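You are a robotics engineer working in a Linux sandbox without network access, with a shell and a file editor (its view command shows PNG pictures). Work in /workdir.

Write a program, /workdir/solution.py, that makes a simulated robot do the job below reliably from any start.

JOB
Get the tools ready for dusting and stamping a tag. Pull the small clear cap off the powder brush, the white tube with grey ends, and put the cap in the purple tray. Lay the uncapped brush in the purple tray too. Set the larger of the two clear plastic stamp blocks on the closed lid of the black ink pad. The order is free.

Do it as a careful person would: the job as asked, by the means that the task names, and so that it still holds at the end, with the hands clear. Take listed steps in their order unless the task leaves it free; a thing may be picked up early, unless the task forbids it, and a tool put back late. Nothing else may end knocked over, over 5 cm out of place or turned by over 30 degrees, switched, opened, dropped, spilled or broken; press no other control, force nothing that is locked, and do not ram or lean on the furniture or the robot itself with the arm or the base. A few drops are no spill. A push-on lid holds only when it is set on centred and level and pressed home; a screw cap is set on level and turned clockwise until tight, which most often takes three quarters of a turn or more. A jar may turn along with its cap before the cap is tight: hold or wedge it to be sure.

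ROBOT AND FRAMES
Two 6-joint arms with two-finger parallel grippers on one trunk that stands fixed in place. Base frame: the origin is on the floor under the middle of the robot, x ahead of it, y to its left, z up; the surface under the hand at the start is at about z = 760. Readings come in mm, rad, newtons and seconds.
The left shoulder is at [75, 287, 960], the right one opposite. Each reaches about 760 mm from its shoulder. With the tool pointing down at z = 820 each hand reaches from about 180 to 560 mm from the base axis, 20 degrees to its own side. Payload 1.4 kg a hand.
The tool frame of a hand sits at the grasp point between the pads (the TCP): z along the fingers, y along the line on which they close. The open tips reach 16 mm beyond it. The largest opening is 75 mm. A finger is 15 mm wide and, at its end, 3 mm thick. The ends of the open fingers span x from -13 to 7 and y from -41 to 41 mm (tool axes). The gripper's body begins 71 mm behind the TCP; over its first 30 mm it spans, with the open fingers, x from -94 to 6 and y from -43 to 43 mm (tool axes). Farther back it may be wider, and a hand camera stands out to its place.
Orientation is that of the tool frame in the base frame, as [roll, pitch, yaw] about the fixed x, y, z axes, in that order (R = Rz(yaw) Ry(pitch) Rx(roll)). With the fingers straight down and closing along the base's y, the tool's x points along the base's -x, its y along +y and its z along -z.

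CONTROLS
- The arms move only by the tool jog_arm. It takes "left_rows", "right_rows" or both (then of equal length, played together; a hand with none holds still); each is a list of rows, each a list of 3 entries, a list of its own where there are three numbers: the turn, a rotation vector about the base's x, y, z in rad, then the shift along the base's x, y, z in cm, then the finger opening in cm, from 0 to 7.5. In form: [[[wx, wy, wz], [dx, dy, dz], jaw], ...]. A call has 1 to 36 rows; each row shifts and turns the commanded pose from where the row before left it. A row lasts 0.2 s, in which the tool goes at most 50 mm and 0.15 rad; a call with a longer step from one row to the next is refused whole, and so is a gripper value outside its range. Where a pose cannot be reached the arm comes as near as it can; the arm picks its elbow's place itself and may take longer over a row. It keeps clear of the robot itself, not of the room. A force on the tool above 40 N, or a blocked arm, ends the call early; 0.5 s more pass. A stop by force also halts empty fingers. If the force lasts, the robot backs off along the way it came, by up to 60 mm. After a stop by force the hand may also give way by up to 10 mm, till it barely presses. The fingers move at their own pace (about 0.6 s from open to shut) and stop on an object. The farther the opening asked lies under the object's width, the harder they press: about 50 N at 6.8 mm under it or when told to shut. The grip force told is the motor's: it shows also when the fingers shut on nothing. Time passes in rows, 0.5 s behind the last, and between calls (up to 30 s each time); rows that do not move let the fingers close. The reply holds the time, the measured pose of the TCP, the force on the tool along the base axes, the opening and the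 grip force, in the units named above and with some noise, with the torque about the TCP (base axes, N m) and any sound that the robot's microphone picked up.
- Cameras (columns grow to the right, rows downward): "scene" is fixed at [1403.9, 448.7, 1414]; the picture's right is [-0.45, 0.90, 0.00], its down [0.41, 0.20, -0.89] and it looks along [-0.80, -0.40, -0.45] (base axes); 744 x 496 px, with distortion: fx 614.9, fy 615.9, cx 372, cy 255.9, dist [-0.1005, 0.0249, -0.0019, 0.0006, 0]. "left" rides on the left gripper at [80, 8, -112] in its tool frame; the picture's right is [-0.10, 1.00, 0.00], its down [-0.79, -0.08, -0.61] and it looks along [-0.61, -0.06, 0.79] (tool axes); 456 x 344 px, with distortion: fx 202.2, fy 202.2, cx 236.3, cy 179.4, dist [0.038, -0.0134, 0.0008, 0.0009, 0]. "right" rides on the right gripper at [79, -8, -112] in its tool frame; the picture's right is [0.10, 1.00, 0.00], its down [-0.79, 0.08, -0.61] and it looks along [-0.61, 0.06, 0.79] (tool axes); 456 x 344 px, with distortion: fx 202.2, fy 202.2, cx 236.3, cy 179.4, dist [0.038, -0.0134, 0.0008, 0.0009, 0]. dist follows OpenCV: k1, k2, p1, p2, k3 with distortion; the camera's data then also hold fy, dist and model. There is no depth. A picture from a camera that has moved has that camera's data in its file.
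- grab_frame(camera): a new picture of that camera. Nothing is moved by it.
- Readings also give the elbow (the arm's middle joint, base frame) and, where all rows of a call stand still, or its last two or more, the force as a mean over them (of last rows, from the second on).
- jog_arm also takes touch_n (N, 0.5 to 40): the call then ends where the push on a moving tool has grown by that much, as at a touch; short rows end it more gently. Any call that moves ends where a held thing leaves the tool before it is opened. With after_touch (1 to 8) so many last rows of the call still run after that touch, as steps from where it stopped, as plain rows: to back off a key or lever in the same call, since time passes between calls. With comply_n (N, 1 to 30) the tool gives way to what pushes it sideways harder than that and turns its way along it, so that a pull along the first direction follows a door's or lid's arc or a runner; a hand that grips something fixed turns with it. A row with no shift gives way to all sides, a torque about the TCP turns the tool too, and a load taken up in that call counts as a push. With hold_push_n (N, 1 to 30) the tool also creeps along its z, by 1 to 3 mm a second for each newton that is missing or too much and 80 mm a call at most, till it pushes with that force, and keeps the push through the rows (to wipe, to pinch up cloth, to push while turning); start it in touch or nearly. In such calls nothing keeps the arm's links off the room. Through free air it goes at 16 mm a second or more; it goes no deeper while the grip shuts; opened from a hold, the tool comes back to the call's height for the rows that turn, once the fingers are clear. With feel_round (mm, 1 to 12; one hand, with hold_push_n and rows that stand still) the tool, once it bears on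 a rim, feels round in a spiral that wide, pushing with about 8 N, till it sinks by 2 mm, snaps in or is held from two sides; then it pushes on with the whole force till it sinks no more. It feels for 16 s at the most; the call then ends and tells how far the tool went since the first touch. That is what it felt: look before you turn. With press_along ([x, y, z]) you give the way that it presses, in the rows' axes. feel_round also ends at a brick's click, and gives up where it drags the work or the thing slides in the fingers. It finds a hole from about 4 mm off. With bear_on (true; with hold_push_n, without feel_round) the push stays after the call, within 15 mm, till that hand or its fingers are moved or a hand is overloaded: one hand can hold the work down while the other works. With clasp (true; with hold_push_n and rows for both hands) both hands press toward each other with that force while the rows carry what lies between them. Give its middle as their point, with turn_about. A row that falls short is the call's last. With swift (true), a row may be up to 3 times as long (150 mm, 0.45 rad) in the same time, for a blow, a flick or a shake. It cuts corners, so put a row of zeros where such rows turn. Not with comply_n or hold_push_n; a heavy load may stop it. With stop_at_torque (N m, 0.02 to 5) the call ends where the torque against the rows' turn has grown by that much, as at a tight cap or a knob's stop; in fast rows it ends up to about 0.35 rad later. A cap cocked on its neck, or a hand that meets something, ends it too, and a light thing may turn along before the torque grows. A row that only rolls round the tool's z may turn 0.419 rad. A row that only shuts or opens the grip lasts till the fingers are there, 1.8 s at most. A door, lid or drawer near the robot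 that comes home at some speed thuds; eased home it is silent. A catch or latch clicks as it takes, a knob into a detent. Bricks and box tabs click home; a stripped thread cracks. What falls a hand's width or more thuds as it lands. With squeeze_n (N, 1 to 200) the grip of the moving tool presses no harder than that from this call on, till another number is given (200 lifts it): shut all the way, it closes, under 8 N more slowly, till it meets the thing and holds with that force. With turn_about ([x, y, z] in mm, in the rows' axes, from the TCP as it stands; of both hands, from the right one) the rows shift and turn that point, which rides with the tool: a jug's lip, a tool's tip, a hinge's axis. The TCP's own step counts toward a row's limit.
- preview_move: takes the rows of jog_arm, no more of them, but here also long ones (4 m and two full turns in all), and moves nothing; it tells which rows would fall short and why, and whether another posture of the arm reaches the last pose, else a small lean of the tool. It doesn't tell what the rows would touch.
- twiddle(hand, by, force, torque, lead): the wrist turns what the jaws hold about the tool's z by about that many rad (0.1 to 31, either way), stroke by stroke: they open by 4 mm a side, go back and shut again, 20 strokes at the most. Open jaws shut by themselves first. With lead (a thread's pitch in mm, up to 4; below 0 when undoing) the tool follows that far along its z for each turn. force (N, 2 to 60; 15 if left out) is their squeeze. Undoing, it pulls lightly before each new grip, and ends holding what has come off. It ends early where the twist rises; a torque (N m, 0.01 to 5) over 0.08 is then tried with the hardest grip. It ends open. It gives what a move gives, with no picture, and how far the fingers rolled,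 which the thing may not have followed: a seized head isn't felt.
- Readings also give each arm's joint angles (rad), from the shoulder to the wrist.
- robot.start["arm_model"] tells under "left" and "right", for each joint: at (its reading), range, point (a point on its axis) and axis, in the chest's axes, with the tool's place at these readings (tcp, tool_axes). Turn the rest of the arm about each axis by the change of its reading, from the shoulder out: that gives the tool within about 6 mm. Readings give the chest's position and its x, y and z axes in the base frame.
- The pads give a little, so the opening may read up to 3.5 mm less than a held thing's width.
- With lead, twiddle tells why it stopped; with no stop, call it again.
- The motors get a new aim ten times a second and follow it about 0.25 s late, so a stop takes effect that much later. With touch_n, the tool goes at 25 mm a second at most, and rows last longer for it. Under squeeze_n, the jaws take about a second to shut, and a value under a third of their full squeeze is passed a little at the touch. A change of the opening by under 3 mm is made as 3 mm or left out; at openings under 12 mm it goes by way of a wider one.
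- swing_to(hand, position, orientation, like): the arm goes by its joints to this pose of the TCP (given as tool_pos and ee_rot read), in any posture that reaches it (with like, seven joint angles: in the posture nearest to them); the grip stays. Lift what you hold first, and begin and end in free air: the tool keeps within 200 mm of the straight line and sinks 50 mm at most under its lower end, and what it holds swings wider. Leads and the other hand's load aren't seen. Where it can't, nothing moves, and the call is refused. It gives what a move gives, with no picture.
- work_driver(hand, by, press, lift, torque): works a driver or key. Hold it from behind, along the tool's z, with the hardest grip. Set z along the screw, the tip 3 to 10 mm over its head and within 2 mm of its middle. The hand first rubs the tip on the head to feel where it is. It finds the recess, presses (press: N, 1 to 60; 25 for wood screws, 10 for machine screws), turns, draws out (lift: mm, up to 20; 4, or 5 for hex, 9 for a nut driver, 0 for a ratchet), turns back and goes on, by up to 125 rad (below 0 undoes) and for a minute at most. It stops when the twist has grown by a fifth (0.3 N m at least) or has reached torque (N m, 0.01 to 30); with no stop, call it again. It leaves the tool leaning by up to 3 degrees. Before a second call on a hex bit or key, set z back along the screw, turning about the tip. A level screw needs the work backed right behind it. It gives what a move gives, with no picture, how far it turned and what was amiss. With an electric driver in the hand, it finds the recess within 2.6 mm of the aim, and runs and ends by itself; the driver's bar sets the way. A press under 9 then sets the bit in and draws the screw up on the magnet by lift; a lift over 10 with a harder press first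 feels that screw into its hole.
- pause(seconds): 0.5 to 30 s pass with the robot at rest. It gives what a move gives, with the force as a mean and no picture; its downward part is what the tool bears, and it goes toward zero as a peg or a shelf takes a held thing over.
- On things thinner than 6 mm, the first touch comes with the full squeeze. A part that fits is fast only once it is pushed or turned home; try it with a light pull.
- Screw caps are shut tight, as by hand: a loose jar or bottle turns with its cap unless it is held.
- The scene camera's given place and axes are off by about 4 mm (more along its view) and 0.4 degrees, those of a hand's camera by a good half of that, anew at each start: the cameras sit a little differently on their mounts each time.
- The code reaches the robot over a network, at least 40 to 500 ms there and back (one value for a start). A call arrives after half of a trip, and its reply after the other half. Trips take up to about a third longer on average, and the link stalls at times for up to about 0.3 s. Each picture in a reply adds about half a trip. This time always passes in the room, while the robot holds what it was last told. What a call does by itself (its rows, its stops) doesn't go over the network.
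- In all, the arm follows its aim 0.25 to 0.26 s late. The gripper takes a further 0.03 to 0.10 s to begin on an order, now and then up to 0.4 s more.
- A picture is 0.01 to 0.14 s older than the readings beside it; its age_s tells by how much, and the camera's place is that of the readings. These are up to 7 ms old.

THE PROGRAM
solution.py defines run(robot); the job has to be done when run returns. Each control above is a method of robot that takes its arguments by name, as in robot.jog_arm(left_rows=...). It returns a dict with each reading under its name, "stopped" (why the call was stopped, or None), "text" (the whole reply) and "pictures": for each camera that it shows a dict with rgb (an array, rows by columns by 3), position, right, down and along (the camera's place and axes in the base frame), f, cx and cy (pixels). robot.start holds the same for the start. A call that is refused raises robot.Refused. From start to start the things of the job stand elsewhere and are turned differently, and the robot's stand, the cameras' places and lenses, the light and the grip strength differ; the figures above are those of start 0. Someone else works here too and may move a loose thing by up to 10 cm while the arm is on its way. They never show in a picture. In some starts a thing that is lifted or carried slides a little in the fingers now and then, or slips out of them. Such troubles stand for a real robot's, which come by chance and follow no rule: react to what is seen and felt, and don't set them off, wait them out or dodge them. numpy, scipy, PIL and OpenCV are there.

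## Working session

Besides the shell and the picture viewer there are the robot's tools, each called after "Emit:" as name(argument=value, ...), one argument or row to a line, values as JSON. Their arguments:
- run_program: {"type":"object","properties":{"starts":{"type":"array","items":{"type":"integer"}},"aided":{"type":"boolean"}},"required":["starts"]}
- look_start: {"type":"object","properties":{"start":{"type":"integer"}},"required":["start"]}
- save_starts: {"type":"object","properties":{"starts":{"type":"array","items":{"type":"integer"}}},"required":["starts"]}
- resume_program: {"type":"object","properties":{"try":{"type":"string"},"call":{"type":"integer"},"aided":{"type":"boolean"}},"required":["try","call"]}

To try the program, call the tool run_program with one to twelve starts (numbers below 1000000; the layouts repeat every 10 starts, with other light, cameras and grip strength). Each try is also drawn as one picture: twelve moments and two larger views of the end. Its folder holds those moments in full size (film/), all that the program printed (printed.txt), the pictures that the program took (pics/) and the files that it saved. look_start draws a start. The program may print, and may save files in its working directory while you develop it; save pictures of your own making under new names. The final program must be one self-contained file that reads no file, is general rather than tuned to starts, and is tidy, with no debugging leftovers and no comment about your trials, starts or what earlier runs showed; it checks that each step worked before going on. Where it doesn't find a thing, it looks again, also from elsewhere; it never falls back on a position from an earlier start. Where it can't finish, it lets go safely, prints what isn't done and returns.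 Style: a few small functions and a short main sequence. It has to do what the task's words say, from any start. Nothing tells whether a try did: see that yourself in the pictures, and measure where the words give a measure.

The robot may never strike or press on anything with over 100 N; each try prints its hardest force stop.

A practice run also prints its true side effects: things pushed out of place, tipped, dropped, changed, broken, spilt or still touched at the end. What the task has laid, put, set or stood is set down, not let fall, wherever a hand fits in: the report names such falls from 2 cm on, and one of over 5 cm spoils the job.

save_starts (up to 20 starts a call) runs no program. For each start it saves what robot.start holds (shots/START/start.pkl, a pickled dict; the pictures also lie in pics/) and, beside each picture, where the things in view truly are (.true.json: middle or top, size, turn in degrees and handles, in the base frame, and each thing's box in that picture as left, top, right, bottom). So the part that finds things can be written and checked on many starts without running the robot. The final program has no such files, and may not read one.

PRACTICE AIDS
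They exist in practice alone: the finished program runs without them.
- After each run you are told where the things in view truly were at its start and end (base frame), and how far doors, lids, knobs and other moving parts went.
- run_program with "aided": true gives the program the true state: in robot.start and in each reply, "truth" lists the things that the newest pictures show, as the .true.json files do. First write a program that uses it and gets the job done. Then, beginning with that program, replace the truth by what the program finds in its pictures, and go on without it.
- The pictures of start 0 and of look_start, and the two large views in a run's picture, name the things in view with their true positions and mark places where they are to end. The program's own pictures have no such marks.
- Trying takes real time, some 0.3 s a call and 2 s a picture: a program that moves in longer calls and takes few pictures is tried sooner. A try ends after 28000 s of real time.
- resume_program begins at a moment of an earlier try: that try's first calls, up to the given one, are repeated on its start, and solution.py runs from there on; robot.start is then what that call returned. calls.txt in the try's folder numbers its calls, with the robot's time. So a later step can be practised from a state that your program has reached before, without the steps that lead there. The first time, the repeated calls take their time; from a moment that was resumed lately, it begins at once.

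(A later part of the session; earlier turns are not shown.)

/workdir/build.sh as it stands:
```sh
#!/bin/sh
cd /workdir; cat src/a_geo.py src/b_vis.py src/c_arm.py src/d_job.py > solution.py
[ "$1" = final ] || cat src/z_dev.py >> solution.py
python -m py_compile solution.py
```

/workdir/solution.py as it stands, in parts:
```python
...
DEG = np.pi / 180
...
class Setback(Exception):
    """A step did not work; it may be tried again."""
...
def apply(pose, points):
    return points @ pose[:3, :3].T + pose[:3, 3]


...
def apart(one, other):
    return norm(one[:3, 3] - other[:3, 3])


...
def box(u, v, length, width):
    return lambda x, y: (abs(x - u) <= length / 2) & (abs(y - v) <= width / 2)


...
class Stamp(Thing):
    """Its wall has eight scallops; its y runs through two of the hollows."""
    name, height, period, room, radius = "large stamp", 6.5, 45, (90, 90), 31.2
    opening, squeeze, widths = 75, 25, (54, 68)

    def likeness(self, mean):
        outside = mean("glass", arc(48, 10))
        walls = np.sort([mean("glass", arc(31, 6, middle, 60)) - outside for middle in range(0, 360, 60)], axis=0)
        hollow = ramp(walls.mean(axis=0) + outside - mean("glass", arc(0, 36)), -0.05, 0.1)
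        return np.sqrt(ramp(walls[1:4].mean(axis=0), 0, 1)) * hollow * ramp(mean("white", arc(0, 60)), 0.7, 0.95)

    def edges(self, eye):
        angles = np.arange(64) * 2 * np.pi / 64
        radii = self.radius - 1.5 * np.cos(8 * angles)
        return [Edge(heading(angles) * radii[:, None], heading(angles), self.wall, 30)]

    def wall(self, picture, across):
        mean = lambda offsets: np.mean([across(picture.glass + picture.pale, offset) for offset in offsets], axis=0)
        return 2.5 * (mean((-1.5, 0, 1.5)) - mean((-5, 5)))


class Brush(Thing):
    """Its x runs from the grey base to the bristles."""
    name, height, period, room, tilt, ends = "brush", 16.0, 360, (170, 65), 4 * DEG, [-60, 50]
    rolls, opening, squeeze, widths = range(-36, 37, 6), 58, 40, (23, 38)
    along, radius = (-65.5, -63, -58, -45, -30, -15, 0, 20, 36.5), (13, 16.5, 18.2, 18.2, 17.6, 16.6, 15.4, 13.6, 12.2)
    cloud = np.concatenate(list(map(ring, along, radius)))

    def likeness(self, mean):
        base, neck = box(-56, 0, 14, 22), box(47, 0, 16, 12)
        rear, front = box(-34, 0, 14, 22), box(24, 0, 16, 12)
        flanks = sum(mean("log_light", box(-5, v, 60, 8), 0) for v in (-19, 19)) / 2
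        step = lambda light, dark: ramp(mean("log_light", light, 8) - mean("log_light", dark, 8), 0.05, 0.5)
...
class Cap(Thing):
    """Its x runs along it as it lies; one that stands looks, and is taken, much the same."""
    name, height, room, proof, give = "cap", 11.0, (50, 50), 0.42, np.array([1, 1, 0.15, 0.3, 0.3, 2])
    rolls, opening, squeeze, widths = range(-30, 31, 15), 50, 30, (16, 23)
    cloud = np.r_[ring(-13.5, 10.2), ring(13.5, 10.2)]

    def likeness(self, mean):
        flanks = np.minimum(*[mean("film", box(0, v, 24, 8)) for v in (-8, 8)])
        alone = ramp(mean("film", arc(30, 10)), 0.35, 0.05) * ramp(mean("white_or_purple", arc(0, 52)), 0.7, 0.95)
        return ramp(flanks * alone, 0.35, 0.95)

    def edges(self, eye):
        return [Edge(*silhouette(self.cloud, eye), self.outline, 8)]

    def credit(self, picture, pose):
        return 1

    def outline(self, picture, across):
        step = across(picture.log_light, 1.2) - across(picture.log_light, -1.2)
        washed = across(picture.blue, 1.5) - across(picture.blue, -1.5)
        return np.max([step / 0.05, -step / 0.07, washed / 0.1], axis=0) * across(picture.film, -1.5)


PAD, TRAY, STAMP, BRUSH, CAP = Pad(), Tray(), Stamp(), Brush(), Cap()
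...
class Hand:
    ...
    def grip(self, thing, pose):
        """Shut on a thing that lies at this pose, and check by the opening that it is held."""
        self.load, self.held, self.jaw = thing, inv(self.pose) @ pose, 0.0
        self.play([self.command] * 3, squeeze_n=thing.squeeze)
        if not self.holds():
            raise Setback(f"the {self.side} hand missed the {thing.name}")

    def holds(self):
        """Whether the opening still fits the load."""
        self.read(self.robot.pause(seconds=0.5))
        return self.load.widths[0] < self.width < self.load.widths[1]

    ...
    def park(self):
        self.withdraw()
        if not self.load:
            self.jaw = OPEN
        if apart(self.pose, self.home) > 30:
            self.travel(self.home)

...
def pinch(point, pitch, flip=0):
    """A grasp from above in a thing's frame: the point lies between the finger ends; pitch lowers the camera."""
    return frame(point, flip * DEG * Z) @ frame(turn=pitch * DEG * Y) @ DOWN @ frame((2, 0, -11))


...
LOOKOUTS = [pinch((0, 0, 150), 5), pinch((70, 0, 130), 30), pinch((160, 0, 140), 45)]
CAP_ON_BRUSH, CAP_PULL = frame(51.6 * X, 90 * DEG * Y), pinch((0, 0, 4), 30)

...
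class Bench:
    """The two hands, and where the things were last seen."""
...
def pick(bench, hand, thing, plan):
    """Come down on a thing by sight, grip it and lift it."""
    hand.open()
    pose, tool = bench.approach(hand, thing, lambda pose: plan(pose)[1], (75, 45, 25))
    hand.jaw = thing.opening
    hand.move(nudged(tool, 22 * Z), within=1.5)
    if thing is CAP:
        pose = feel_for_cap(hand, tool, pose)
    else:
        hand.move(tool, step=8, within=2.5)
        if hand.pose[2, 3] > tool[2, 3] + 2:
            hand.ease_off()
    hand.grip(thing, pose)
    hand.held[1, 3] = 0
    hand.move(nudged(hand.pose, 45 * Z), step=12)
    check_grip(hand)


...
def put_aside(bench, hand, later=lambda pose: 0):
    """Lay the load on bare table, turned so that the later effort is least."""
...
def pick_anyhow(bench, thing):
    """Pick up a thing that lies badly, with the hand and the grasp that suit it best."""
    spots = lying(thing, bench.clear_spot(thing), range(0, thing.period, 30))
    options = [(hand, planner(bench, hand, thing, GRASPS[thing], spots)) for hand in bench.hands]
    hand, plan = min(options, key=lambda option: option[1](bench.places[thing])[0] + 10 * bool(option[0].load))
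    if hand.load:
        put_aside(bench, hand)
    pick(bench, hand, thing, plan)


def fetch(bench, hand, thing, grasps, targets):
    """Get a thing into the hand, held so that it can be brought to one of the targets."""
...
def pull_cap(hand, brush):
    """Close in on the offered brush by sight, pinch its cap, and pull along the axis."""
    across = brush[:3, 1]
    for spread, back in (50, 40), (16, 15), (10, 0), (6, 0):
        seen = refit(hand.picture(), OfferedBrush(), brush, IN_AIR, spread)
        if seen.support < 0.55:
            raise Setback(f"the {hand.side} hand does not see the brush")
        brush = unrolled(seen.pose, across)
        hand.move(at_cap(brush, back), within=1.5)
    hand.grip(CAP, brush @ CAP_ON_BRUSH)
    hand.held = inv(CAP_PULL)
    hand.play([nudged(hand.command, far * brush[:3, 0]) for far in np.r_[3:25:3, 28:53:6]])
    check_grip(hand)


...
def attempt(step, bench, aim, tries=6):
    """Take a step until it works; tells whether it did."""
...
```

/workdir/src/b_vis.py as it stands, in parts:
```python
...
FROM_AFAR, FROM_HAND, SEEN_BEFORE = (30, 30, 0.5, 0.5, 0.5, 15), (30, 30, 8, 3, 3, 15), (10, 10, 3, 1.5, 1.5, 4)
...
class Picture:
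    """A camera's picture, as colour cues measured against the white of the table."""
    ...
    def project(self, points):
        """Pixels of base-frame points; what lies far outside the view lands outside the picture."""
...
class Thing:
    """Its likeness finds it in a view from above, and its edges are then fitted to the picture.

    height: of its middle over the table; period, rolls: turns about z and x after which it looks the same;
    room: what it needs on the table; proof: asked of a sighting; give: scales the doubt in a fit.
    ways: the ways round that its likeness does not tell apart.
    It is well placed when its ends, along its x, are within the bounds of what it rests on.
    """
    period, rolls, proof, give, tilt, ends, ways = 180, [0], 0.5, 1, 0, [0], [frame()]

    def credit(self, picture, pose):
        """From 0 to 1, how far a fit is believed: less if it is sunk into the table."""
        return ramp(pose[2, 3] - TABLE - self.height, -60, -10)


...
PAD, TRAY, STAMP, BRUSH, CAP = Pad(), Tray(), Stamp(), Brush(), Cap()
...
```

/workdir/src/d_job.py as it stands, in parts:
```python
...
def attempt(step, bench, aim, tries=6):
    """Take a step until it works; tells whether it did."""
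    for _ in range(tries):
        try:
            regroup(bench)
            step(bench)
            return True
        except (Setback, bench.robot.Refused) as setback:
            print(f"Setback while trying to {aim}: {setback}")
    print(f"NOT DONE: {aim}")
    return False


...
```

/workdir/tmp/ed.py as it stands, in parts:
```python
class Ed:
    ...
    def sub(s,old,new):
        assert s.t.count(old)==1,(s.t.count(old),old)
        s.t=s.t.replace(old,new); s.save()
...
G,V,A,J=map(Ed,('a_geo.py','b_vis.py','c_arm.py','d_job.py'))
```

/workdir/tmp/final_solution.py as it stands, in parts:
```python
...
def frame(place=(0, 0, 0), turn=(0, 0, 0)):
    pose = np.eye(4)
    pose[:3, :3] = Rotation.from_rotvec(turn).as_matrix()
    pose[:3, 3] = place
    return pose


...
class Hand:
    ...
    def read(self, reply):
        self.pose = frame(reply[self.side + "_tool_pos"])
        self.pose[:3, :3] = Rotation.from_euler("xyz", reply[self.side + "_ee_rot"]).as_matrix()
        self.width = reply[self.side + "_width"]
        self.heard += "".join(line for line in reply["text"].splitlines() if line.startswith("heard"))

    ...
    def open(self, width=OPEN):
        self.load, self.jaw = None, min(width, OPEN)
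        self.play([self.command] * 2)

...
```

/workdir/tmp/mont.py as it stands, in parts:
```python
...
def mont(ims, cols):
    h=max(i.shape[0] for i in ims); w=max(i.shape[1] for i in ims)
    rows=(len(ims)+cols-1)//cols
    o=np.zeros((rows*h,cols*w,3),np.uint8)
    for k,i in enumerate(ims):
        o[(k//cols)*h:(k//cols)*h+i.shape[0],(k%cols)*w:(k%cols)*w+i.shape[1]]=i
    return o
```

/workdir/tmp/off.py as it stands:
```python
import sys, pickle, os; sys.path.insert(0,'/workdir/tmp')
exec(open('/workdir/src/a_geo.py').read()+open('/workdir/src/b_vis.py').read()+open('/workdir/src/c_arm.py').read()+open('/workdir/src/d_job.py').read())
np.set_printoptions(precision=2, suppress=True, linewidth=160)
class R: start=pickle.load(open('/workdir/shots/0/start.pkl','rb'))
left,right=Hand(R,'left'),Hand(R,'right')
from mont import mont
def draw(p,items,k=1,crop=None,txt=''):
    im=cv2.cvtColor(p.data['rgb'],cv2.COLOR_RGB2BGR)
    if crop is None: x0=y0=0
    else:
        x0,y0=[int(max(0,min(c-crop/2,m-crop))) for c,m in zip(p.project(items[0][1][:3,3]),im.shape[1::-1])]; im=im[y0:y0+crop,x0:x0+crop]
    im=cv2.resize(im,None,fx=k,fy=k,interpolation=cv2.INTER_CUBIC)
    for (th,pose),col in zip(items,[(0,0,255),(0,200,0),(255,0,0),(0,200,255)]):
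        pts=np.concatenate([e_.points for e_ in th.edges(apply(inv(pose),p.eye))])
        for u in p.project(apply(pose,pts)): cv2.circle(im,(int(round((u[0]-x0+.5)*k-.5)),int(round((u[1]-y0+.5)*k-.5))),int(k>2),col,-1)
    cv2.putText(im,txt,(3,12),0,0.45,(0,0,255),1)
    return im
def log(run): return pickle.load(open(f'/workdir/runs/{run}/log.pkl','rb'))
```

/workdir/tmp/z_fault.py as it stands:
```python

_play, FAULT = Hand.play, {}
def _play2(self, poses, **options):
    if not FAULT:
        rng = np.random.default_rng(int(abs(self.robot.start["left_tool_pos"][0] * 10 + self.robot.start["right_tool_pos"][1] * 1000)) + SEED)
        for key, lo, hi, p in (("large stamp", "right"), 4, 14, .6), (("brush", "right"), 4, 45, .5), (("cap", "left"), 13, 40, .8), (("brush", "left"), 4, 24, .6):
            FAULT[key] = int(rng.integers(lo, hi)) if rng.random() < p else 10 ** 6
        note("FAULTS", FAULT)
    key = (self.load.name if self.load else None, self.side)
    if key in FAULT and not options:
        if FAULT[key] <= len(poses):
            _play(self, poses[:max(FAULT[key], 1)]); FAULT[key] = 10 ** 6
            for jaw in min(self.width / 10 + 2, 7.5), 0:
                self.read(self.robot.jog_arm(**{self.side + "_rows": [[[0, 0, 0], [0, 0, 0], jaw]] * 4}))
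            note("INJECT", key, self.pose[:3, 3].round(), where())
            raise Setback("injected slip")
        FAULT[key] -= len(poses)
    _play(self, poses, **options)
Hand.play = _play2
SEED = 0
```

View /workdir/tmp/m0.png

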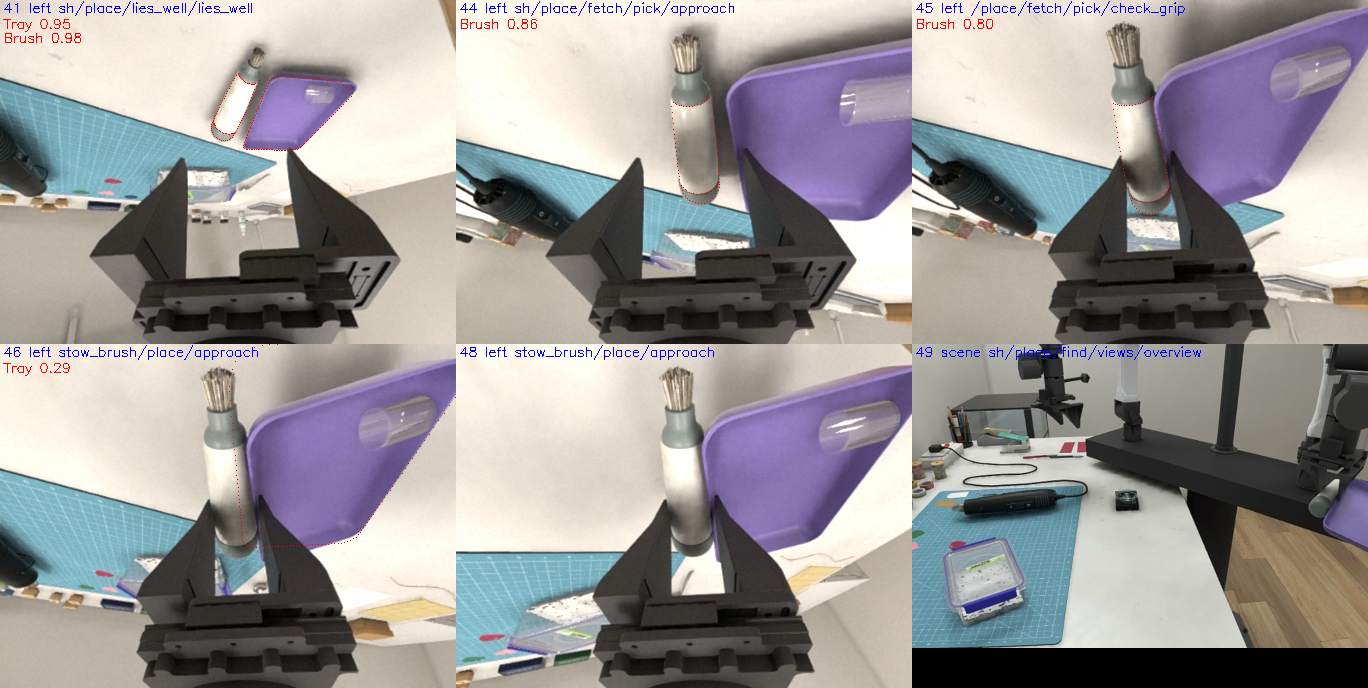

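```bash
cd /workdir && for r in 71 77; do echo == $r; awk '/INJECT \(.cap/{f=1} /stow_brush/{if(f)exit} f' runs/032_start$r/notes.txt | grep -v "cap None" | cut -c1-210 | head -34; done
OMP_NUM_THREADS=1 python - <<'EOF'
exec(open('/workdir/tmp/off.py').read())
for r in '032_start71','032_start77':
    last=None
    for i,e in enumerate(log(r)):
        t=[q for q in (e['truth'] or []) if q['name']=='brush cap']
        if t and 'stow' in e['tag']:
            p=Picture(e['data']); c=np.array(t[0]['centre']); print(r[-2:],i,e['cam'],c,t[0]['tilt'],p.project(c).round(),round(norm(c-p.eye)),end=' | ')
    print()
EOF
grep -h "] grip .* brush" runs/02[2-9]*/notes.txt runs/03*/notes.txt | awk '{print $NF}' | sort -n | awk '{a[NR]=$1} END{print NR; for(i=1;i<=5;i++)printf a[i]" "; printf "... "; for(i=NR-12;i<=NR;i++)printf a[i]" "}'
```

```text
== 71
[79 t130 p16] INJECT ('cap', 'left') [536.  67. 881.] stow_cap/place/approach/travel
[79 t130 p16] SETBACK injected slip stow_cap/place/approach/travel/_play2
[85 t145 p17] search scene cap [610.  -6. 771.] 0.94 
[88 t154 p18] search left cap [612. -20. 773.] 0.78 [  1.6 -14.4   2.2]
[90 t156 p19] search left cap [615. -21. 771.] 0.53 [ 1.3  0.9 -0. ]
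[92 t158 p20] search left cap [631. -26. 763.] 0.70 [16.3 -4.3 -8.1]
[92 t158 p20] SETBACK the left hand cannot reach there stow_cap/place/fetch/pick/approach/refuse
[98 t170 p21] refit right brush 0.73 [-0.2 -0.2  1.3] 1 deg
[108 t185 p21] touch right [(11.0, 1.5), (7.6, 1.1), (7.0, -0.6), (2.6, 1.7), (-3.2, 1.4), (-4.9, 0.6), (-5.5, 2.9), (-5.8, 3.6)] lag 12.6 strain 0.00 [-1.3 -0.3 -5.8]
[116 t204 p22] search right cap [624. -16. 754.] 0.56 [  4.6   2.6 -17.1]
[118 t206 p23] search right cap [606. -12. 771.] 0.70 [ 0.9 -2.9 -0.1]
[122 t210 p24] search right cap [614. -18. 766.] 0.71 [ 8.4 -5.8 -4.6]
[128 t216 p24] touch right [(14.8, 2.5), (9.4, 0.9), (9.0, 4.3)] lag 16.3 strain 0.00 [-0.4 -0.2  9. ]
[130 t218 p24] pregrip right lag [ 0.3 -1.7 -7.6] strain 0.00 pitch/roll [-25.  30.] in tool [-3.3 -1.2  8.2]
[132 t222 p24] SETBACK the right hand missed the cap stow_cap/place/fetch/pick_anyhow/pick/_grip2/grip
[132 t222 p24] grip right cap 0.0
[138 t234 p25] search scene cap [617.  -1. 771.] 0.93 
[141 t243 p26] search left cap [613.  -9. 782.] 0.66 [-3.8 -8.7 10.8]
[146 t249 p27] search left cap [625. -16. 771.] 0.66 [ 3.2  2.8 -0. ]
[151 t254 p28] search left cap [639. -29. 764.] 0.78 [ 13.6 -13.5  -7. ]
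[151 t254 p28] SETBACK the left hand cannot reach there stow_cap/place/fetch/pick/approach/refuse
[158 t274 p29] search right cap [621.  -7. 763.] 0.50 [-6.9 12.6 -8. ]
[160 t276 p30] search right cap [614. -42. 777.] 0.45 [  1.5 -36.8   5.7]
[160 t276 p30] SETBACK the cap has moved stow_cap/place/fetch/pick_anyhow/pick/approach
[166 t295 p31] SETBACK the cap is not where it was stow_cap/place/fetch/pick_anyhow/pick/approach/see/miss
[170 t309 p32] search left brush [434. -32. 776.] 0.92 [-1.9 -4.4  0.3]
[172 t310 p33] search left brush [436. -33. 776.] 0.74 [ 2.  -0.3 -0.4]
[177 t317 p34] search left brush [440. -35. 775.] 0.61 [ 3.8 -2.1 -0.5]
[183 t327 p34] pregrip left lag [-3.  -0.4 17.3] strain 0.00 pitch/roll [-41.  -2.] in tool [-11.5   0.3  15. ]
[185 t330 p34] grip left brush 28.4
[188 t333 p35] refit left brush 0.73 [-6.6  6.6  0.8] 3 deg
== 77
[112 t217 p23] INJECT ('cap', 'left') [534.  27. 877.] stow_cap/place/approach/travel
[112 t217 p23] SETBACK injected slip stow_cap/place/approach/travel/_play2
[138 t289 p34] SETBACK the cap is nowhere to be seen stow_cap/place/find/miss
[161 t346 p45] SETBACK the cap is nowhere to be seen stow_cap/place/find/miss
[168 t361 p48] search left cap [621. -69. 771.] 0.70 
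[170 t365 p49] refit right brush 0.78 [ 8.3  0.4 -3.4] 3 deg
[171 t371 p49] STOP short ['right hand out of reach, approached as far as the arm can: row 20 (row 20: the arm would meet the other arm; short by 16.0 mm and 0.0 rad)'] stow_cap/place/fetch/pick_anyhow/put_asid
[171 t371 p49] SETBACK the right hand cannot reach there stow_cap/place/fetch/pick_anyhow/put_aside/travel/_play2/_pl2/refuse
[176 t385 p50] refit right brush 0.75 [ 6.  -0.  -1.2] 0 deg
[190 t406 p50] touch right [(9.8, 2.1), (7.9, 0.9), (5.0, -1.0), (-2.0, 1.3), (0.6, -1.7), (-2.7, 1.2), (-5.4, 3.5), (-7.0, 4.1), (-9.0, 5.4)] lag 13.8 strain 0.00 [-0.5  0.8 -9. ]
[198 t424 p51] search right cap [623. -65. 771.] 0.35 [2.4 4.4 0. ]
[203 t430 p52] search right cap [623. -62. 771.] 0.37 [-0.1  2.5  0. ]
[208 t436 p53] search right cap [626. -60. 771.] 0.38 [2.3 2.  0. ]
[215 t447 p53] touch right [(10.7, 2.5), (10.8, 0.4), (9.8, 0.1)] lag -0.4 strain 0.49 [2.1 1.3 9.8]
[220 t453 p53] pregrip right lag [3.3 3.4 5.1] strain 0.12 pitch/roll [-29. -15.] in tool [-2.1  1.   9. ]
[222 t457 p53] SETBACK the right hand missed the cap stow_cap/place/fetch/pick_anyhow/pick/_grip2/grip
[222 t457 p53] grip right cap 27.0
[248 t516 p64] SETBACK the cap is nowhere to be seen stow_cap/place/find/miss
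[252 t528 p65] search left brush [409. -60. 774.] 0.93 [ 7.   2.  -2.5]
[257 t533 p66] search left brush [409. -60. 776.] 0.91 [ 0.  -0.7  2.5]
[261 t537 p67] search left brush [409. -61. 776.] 0.86 [-0.4 -0.6  0. ]
[264 t542 p67] pregrip left lag [ 2.5 -3.  10.2] strain 0.00 pitch/roll [-20.  -3.] in tool [ 8.3 -0.4  4.3]
[266 t546 p67] grip left brush 30.4
[269 t549 p68] refit left brush 0.65 [ 4.2 -1.1 -1.8] 3 deg
[271 t554 p69] search left tray [659.  97. 769.] 0.70 [ 1.1 -6.2 -5.4]
[275 t560 p70] search left tray [658.  93. 770.] 0.66 [-1.2 -4.7  1.7]
[280 t568 p70] touch left [(3.6, 1.4), (5.9, -0.8), (6.3, 1.5)] lag 9.8 strain 0.02 [ 1.8 -1.2  6.3]
[285 t573 p71] search left tray [658.  99. 771.] 0.82 [ 0.6  5.9 -3.2]
[285 t573 p71] search left brush [661.  86. 777.] 0.85 [ 13.8 -12.    0.7]
[285 t573 p71] LIES brush True [[49.0, -19.0, 2.0], [-59.0, 1.0, 2.0]]
71 18 left [606. -10. 770.] 90 [206. 113.] 206 | 71 19 left [606. -10. 770.] 90 [217. 116.] 169 | 71 20 left [606. -10. 770.] 90 [226. 136.] 152 | 71 22 right [606. -10. 770.] 90 [209.  93.] 194 | 71 23 right [606. -10. 770.] 90 [221. 124.] 180 | 71 24 right [606. -10. 770.] 90 [230. 140.] 163 | 71 26 left [612.  -4. 770.] 90 [218. 105.] 204 | 71 27 left [612.  -4. 770.] 90 [250. 131.] 183 | 71 28 left [612.  -4. 770.] 90 [245. 156.] 166 | 71 29 right [612.  -4. 770.] 90 [217.  84.] 190 | 71 30 right [612.  -4. 770.] 90 [220. 129.] 180 | 71 31 right [612.  -4. 770.] 90 [234.  72.] 196 | 71 32 left [612.  -4. 770.] 90 [340. 144.] 334 | 71 33 left [612.  -4. 770.] 90 [343. 153.] 320 | 71 34 left [612.  -4. 770.] 90 [341. 162.] 313 | 71 35 left [612.  -4. 770.] 90 [343. 147.] 298 | 71 37 left [612.  -4. 770.] 90 [276. 143.] 361 | 71 38 left [612.  -4. 770.] 90 [284. 142.] 300 | 71 39 left [612.  -4. 770.] 90 [286.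 150.] 282 | 71 40 left [612.  -4. 770.] 90 [284. 169.] 271 | 71 41 left [612.  -4. 770.] 90 [288. 152.] 269 | 71 42 left [612.  -4. 770.] 90 [ 10. -80.] 161 | 71 43 left [612.  -4. 770.] 90 [ -35. -160.] 144 | 71 44 left [612.  -4. 770.] 90 [  22. -350.] 162 | 
77 25 left [619. -71. 770.] 90 [191. 149.] 354 | 77 26 left [619. -71. 770.] 90 [184. 141.] 346 | 77 27 left [619. -71. 770.] 90 [172. 178.] 480 | 77 28 left [619. -71. 770.] 90 [323. 163.] 463 | 77 29 left [619. -71. 770.] 90 [111. 176.] 500 | 77 30 left [619. -71. 770.] 90 [401. 144.] 486 | 77 32 left [619. -71. 770.] 90 [255. 252.] 556 | 77 36 left [619. -71. 770.] 90 [184. 144.] 348 | 77 37 left [619. -71. 770.] 90 [193. 148.] 354 | 77 38 left [619. -71. 770.] 90 [181. 178.] 485 | 77 39 left [619. -71. 770.] 90 [363. 146.] 436 | 77 40 left [619. -71. 770.] 90 [130. 180.] 514 | 77 41 left [619. -71. 770.] 90 [384. 154.] 499 | 77 43 left [619. -71. 770.] 90 [263. 253.] 557 | 77 47 left [619. -71. 770.] 90 [185. 145.] 352 | 77 48 left [619. -71. 770.] 90 [181. 141.] 342 | 77 49 right [619. -71. 770.] 90 [346. 254.] 609 | 77 51 right [619. -71. 770.] 90 [254. 102.] 200 | 77 52 right [619. -71. 770.] 90 [242. 127.] 173 | 77 53 right [619. -71. 770.] 90 [237. 139.] 155 | 77 55 left [617. -68. 770.] 90 [243. 103.] 346 | 77 56 left [617. -68. 770.] 90 [195. 145.] 353 | 77 57 left [617. -68. 770.] 90 [335. 158.] 455 | 77 58 left [617. -68. 770.] 90 [205. 179.] 492 | 77 59 left [617. -68. 770.] 90 [419. 139.] 474 | 77 60 left [617. -68. 770.] 90 [ 86. 167.] 484 | 77 61 left [617. -68. 770.] 90 [153. 190.] 569 | 77 62 left [617. -68. 770.] 90 [233. 254.] 553 | 77 65 left [617. -68. 770.] 90 [215. 209.] 368 | 77 66 left [617. -68. 770.] 90 [214. 214.] 348 | 77 67 left [617. -68. 770.] 90 [214. 224.] 339 | 77 68 left [617.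 -68. 770.] 90 [213. 214.] 343 | 77 69 left [617. -68. 770.] 90 [  20. -445.] 193 | 77 70 left [617. -68. 770.] 90 [ -46. -462.] 171 | 77 71 left [617. -68. 770.] 90 [ 135. -360.] 202 | 
156
0.0 25.5 26.1 26.6 27.4 ... 31.0 31.0 31.0 31.0 31.0 31.0 31.1 31.1 31.2 31.2 31.2 31.4 36.1 
```

```bash
cd /workdir && cat > tmp/capv.py <<'EOF'
exec(open('/workdir/tmp/off.py').read())
ims=[]
for r,idx in eval(sys.argv[1]):
    L=log(r)
    for i in idx:
        e=L[i]; p=Picture(e['data'],420,FROM_HAND)
        t=[q for q in (e['truth'] or []) if q['name']=='brush cap']; res=[q[2] for q in e['result'] if q[0]=='Cap' and q[2] is not None]
        pose=res[0] if res else frame(t[0]['centre'])
        a=draw(p,[(CAP,pose)],2.5,100,f'{r[9:]}.{i} {"" if res else "none"}')
        ims.append(a)
cv2.imwrite('/workdir/tmp/m0.png',mont(ims,7))
EOF
OMP_NUM_THREADS=1 python tmp/capv.py "[('032_start71',(18,19,20,22,23,24,26,27,28,29,30,31)),('032_start77',(25,26,36,47,48,51,52,53,55))]"
```

```text
(no output)
```

View /workdir/tmp/m0.png

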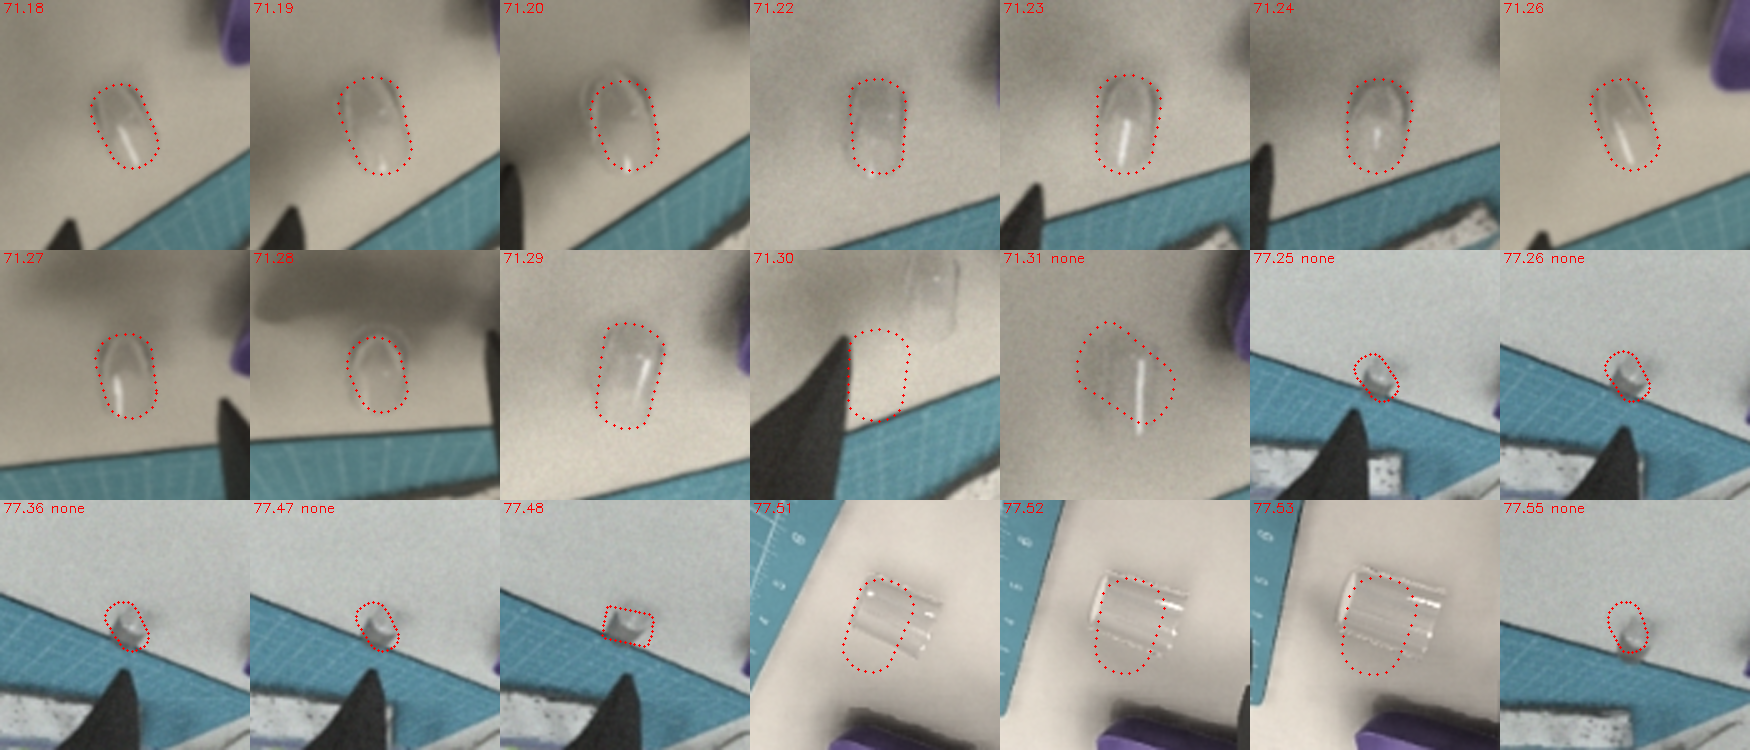

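```bash
cd /workdir && for d in runs/0*_start*; do [ -f $d/printed.txt ] && grep -H -i -E "slip|missed|not well|cannot" $d/printed.txt | grep -v injected; done | grep -E "runs/0(1[5-9]|2|30)" | sed 's/.printed.txt:/ /; s/Setback while trying to//' | cut -c6-150 | awk '{k=$1; $1=""; a[k]=a[k]" |"$0} END{for(k in a)print k,substr(a[k],1,230)}' | sort; echo; grep -l INJECT runs/*/notes.txt | cut -d/ -f2 | tr '\n' ' '; sed -n '/^class Bench/,/def overview/p' src/d_job.py | head -40; cat tmp/ed.py
```

```text
016_start17  | set the large stamp on the ink pad: the right hand cannot reach there | set the large stamp on the ink pad: the right hand cannot reach there | put the cap in the tray: the left hand cannot reach there | put the cap in the tray
020_start20  | uncap: the right hand cannot reach there | uncap: the right hand cannot reach there | uncap: the right hand cannot reach there | uncap: the right hand cannot reach there | uncap: the right hand cannot reach there | uncap: the r
020_start29  | uncap: the right hand cannot reach there
022_start40  | put the cap in the tray: the left hand cannot reach there | put the cap in the tray: the left hand cannot reach there | put the cap in the tray: the left hand cannot reach there | put the cap in the tray: the left hand cannot r
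022_start44  | pull the cap off the brush: the right hand missed the brush | pull the cap off the brush: the left hand cannot reach there | pull the cap off the brush: the left hand cannot reach there | pull the cap off the brush: the left ha
023_start40  | put the cap in the tray: the left hand missed the cap | put the cap in the tray: the left hand missed the cap
024_start47  | lay the brush in the tray: the brush is not well placed on the tray
026_start48  | put the cap in the tray: the left hand missed the cap

022_start40 022_start41 022_start43 022_start44 022_start45 023_start23 023_start34 023_start40 023_start43 023_start44 024_start23 024_start40 024_start46 024_start47 024_start48 024_start49 025_start23 026_start48 026_start49 026_start51 026_start52 026_start55 026_start57 031_start71 031_start72 031_start74 031_start76 031_start79 032_start71 032_start73 032_start74 032_start75 032_start77 032_start78 class Bench:
    """The two hands, and where the things were last seen."""

    def __init__(self, robot):
        self.robot = robot
        self.hands = self.left, self.right = Hand(robot, "left"), Hand(robot, "right")
        self.places, self.lost = {}, set()
        self.bare, self.chance = None, np.random.default_rng(0)

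    def note(self, thing, pose):
        """Remember where a thing is, in that one of its like poses which is nearest to the last."""
        last = self.places.get(thing, pose)
        pose = max(spun([pose], Z, range(0, 360, thing.period)), key=lambda twin: twin[:3, 0] @ last[:3, 0])
        self.places[thing] = resting(thing, pose)
        self.lost.discard(thing)
        return pose

    def miss(self, thing, why):
        self.lost.add(thing)
        raise Setback(f"the {thing.name} is {why}")

    def near(self, thing, other):
        return {thing, other} <= self.places.keys() and apart(self.places[thing], self.places[other]) < 110

    def clash(self, thing, tool):
        """The cost of the open fingers coming down on or near the other things."""
        tips = apply(tool, np.outer([-1, 1], Y * thing.opening / 2) + 16 * Z)
        depths = [(np.array(other.room) / 2 - abs(apply(inv(pose), tips)[:, :2])).min(axis=1)
                  for other, pose in self.places.items() if other is not thing]
        return 3 * ramp(np.array(depths), 0, 30).sum()

    def overview(self):
class Ed:
    def __init__(s,f): s.f='/workdir/src/'+f; s.t=open(s.f).read()
    def sub(s,old,new):
        assert s.t.count(old)==1,(s.t.count(old),old)
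        s.t=s.t.replace(old,new); s.save()
    def cut(s,a,b,new):
        i=s.t.index(a); j=s.t.index(b,i); s.t=s.t[:i]+new+s.t[j:]; s.save()
    def save(s): open(s.f,'w').write(s.t)
G,V,A,J=map(Ed,('a_geo.py','b_vis.py','c_arm.py','d_job.py'))
```

```bash
cd /workdir && python - <<'EOF'
exec(open('tmp/ed.py').read())
V.sub('opening, squeeze, widths = 75, 25, (54, 68)','opening, spare, squeeze, widths = 75, 0, 25, (54, 68)')
V.sub('rolls, opening, squeeze, widths = range(-36, 37, 6), 58, 40, (23, 38)','rolls, opening, spare, squeeze, widths = range(-36, 37, 6), 58, 14, 40, (23, 33)')
V.sub('rolls, opening, squeeze, widths = range(-30, 31, 15), 50, 30, (16, 23)','rolls, opening, spare, squeeze, widths = range(-30, 31, 15), 50, 10, 30, (16, 29)')
V.sub('''    ways: the ways round that its likeness does not tell apart.
''','''    ways: the ways round that its likeness does not tell apart; spare: how far the open fingers may stand aside.
''')
A.sub('''check by the opening that it is held."""''','''check by the opening that it is held, and nothing with it."""''')
A.sub('''            raise Setback(f"the {self.side} hand missed the {thing.name}")
''','''            raise Setback(f"the {self.side} hand missed the {thing.name}")
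        if self.width > thing.widths[1]:
            self.open(self.width + 14)
            raise Setback(f"the {self.side} hand has gripped more than the {thing.name}")
''')
A.sub('''        """Whether the opening still fits the load."""''','''        """Whether the load still keeps the fingers apart."""''')
A.sub('return self.load.widths[0] < self.width < self.load.widths[1]','return self.width > self.load.widths[0]')
J.sub('''    def overview(self):
''','''    def sidestep(self, thing, tool):
        """The tool pose with one finger close by the thing, where that finger would straddle another thing's edge."""
        points = apply(tool, np.outer([-1, 0, 1], Y * (thing.opening / 2 + 8)) + 16 * Z)
        inside = np.array([box(0, 0, *np.subtract(other.room, 30))(*apply(inv(pose), points).T[:2])
                           for other, pose in self.places.items() if other is not thing], int).reshape(-1, 3)
        before, after = abs(np.diff(inside)).sum(axis=0)
        return tool @ frame(np.sign(before - after) * thing.spare * Y)

    def overview(self):
''')
J.sub('''    hand.jaw = thing.opening
''','''    hand.jaw, tool = thing.opening, bench.sidestep(thing, tool)
''')
J.sub('''    if hand.load:
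        put_aside(bench, hand)
    pick(bench, hand, thing, plan)


def fetch''','''    for each in bench.hands:
        each.park()
    if hand.load:
        put_aside(bench, hand)
    pick(bench, hand, thing, plan)


def fetch''')
J.sub('''    hand.held = inv(CAP_PULL)
''','''    if hand.width > CAP_WIDTH:
        raise Setback(f"the {hand.side} hand has gripped the brush below its cap")
    hand.held = inv(CAP_PULL)
''')
J.sub('CAP_ON_BRUSH, CAP_PULL = frame(51.6 * X, 90 * DEG * Y), pinch((0, 0, 4), 30)','CAP_ON_BRUSH, CAP_PULL, CAP_WIDTH = frame(51.6 * X, 90 * DEG * Y), pinch((0, 0, 4), 30), 23')
J.sub('tries=6','tries=8')
EOF
cat > tmp/z_brush.py <<'EOF'

def _run(robot):
    bench = Bench(robot)
    attempt(Bench.survey, bench, "look over the table")
    bench.places[CAP] = frame((492, 165, 771))
    bench.lost.add(BRUSH)
    attempt(stow_brush, bench, "lay the brush in the tray")
    attempt(free_hands, bench, "let go and stand clear")
EOF
./build.sh && cat tmp/z_brush.py >> solution.py && python -m py_compile solution.py; grep -E "^ *(22[6-9]|230)\b" runs/032_start75/calls.txt | cut -c1-150; grep "LIES cap" runs/032_start75/notes.txt; grep "left cap" runs/032_start75/notes.txt | tail -1
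```

```text
226 405.0 s jog_arm
227 406.2 s jog_arm
228 411.3 s jog_arm
229 411.6 s grab_frame
230 419.6 s jog_arm
[184 t325 p33] LIES cap True [[54.0, -15.0, -3.0]]
[184 t325 p33] search left cap [487. 163. 767.] 0.86 [-7.4 -8.8 -4.5]
```

Emit:
resume_program(
  try="032_start75",
  call=228,
  aided=true,
)

```text
start 75: the program ran to its end; ended at 496 s after 54 calls; force stops 0; side effects: none; picture: runs/033_start75/film.png
truly, at the start (base frame, mm): anti-static powder brush middle [472.0, -66.0, 776.0], turned -143.0 degrees; powder tray top [540.0, 130.0, 763.0], turned 162.0 degrees; large clear stamp middle [267.0, 26.0, 766.0], turned -31.0 degrees; ink pad lid middle [290.0, -120.0, 772.0], turned -135.0 degrees; watermark ink pad middle [290.0, -120.0, 767.0], turned -135.0 degrees; brush cap middle [494.0, -116.0, 774.0], turned -143.0 degrees; heat tool switch middle [531.0, -286.0, 792.0], turned to -0.0 degrees (shut 0.0, open -22.0); heat tool middle [539.0, -326.0, 792.0], turned -35.0 degrees; powder tray middle [540.0, 130.0, 770.0], turned 162.0 degrees; cross-lock tweezers middle [507.0, -422.0, 770.0], turned -51.0 degrees; tweezer arm middle [489.0, -414.0, 768.0], turned to -0.0 degrees (shut 0.0, open 4.0); wire stand middle [593.0, -364.0, 773.0], turned to -0.0 degrees (shut 0.0, open 62.0); right powder box latch middle [712.0, -168.0, 811.0], turned to -0.0 degrees (shut 0.0, open 100.0); craft mat middle [672.0, -247.0, 761.0], turned -135.0 degrees
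truly, at the end (base frame, mm): anti-static powder brush middle [533.0, 121.0, 779.0], turned 94.0 degrees; powder tray top [542.0, 133.0, 763.0], turned 162.0 degrees; large clear stamp middle [291.0, -123.0, 784.0], turned -61.0 degrees; ink pad lid middle [290.0, -121.0, 772.0], turned -135.0 degrees; gel pen middle [162.0, -550.0, 764.0], turned -137.0 degrees; heat tool cord middle [399.0, -545.0, 768.0]; tweezer arm middle [489.0, -414.0, 768.0], turned to -0.0 degrees (shut 0.0, open 4.0); cross-lock tweezers middle [507.0, -422.0, 770.0], turned -51.0 degrees; heat tool middle [539.0, -326.0, 792.0], turned -35.0 degrees; watermark ink pad middle [290.0, -121.0, 767.0], turned -135.0 degrees; gel pen middle [226.0, -634.0, 764.0], turned -128.0 degrees; heat tool switch middle [531.0, -286.0, 792.0], turned to -0.0 degrees (shut 0.0, open -22.0); brush cap middle [497.0, 166.0, 774.0], turned 161.0 degrees; wire stand middle [593.0, -364.0, 773.0], turned to -0.0 degrees (shut 0.0, open 62.0); card strip middle [35.0, -601.0, 760.0], turned -132.0 degrees; card strip middle [81.0, -647.0, 760.0], turned -137.0 degrees
truly, parts that move: heat tool switch turns from 0 (shut) to -22 (open) degrees: -0 at the start, -0 to -0 on the way, -0 at the end; tweezer arm turns from 0 (shut) to 4 (open) degrees: -0 at the start, -0 to -0 on the way, -0 at the end; wire stand turns from 0 (shut) to 62 (open) degrees: -0 at the start, -0 to -0 on the way, -0 at the end; right powder box latch turns from 0 (shut) to 100 (open) degrees: -0 at the start, -0 to -0 on the way, -0 at the end; left powder box latch turns from 0 (shut) to 100 (open) degrees: -0 at the start, -0 to -0 on the way, -0 at the end
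```

```bash
cd /workdir && grep -E "grip|touch|LIES" runs/033_start75/notes.txt | cut -c1-170; rm -rf src_v8; cp -r src src_v8; ./build.sh && cat tmp/z_fault.py >> solution.py && python -m py_compile solution.py
```

```text
[6 t431 p3] LIES brush False [[-15.0, 101.0, 2.0], [93.0, 80.0, 2.0]]
[26 t457 p6] pregrip left lag [-9.   2.2 -0.3] strain 0.00 pitch/roll [-17.  -2.] in tool [11.1  1.6  5. ]
[28 t460 p6] grip left brush 30.8
[48 t485 p9] touch left [(6.7, 2.4), (2.8, -0.9), (1.5, 1.0), (-1.9, 2.4), (-2.5, 2.0), (-3.1, 2.3)] lag 16.9 strain 0.15 [ 1.9 -0.1 -3.1]
[53 t491 p10] LIES brush True [[-59.0, 13.0, 2.0], [51.0, 14.0, 2.0]]
```

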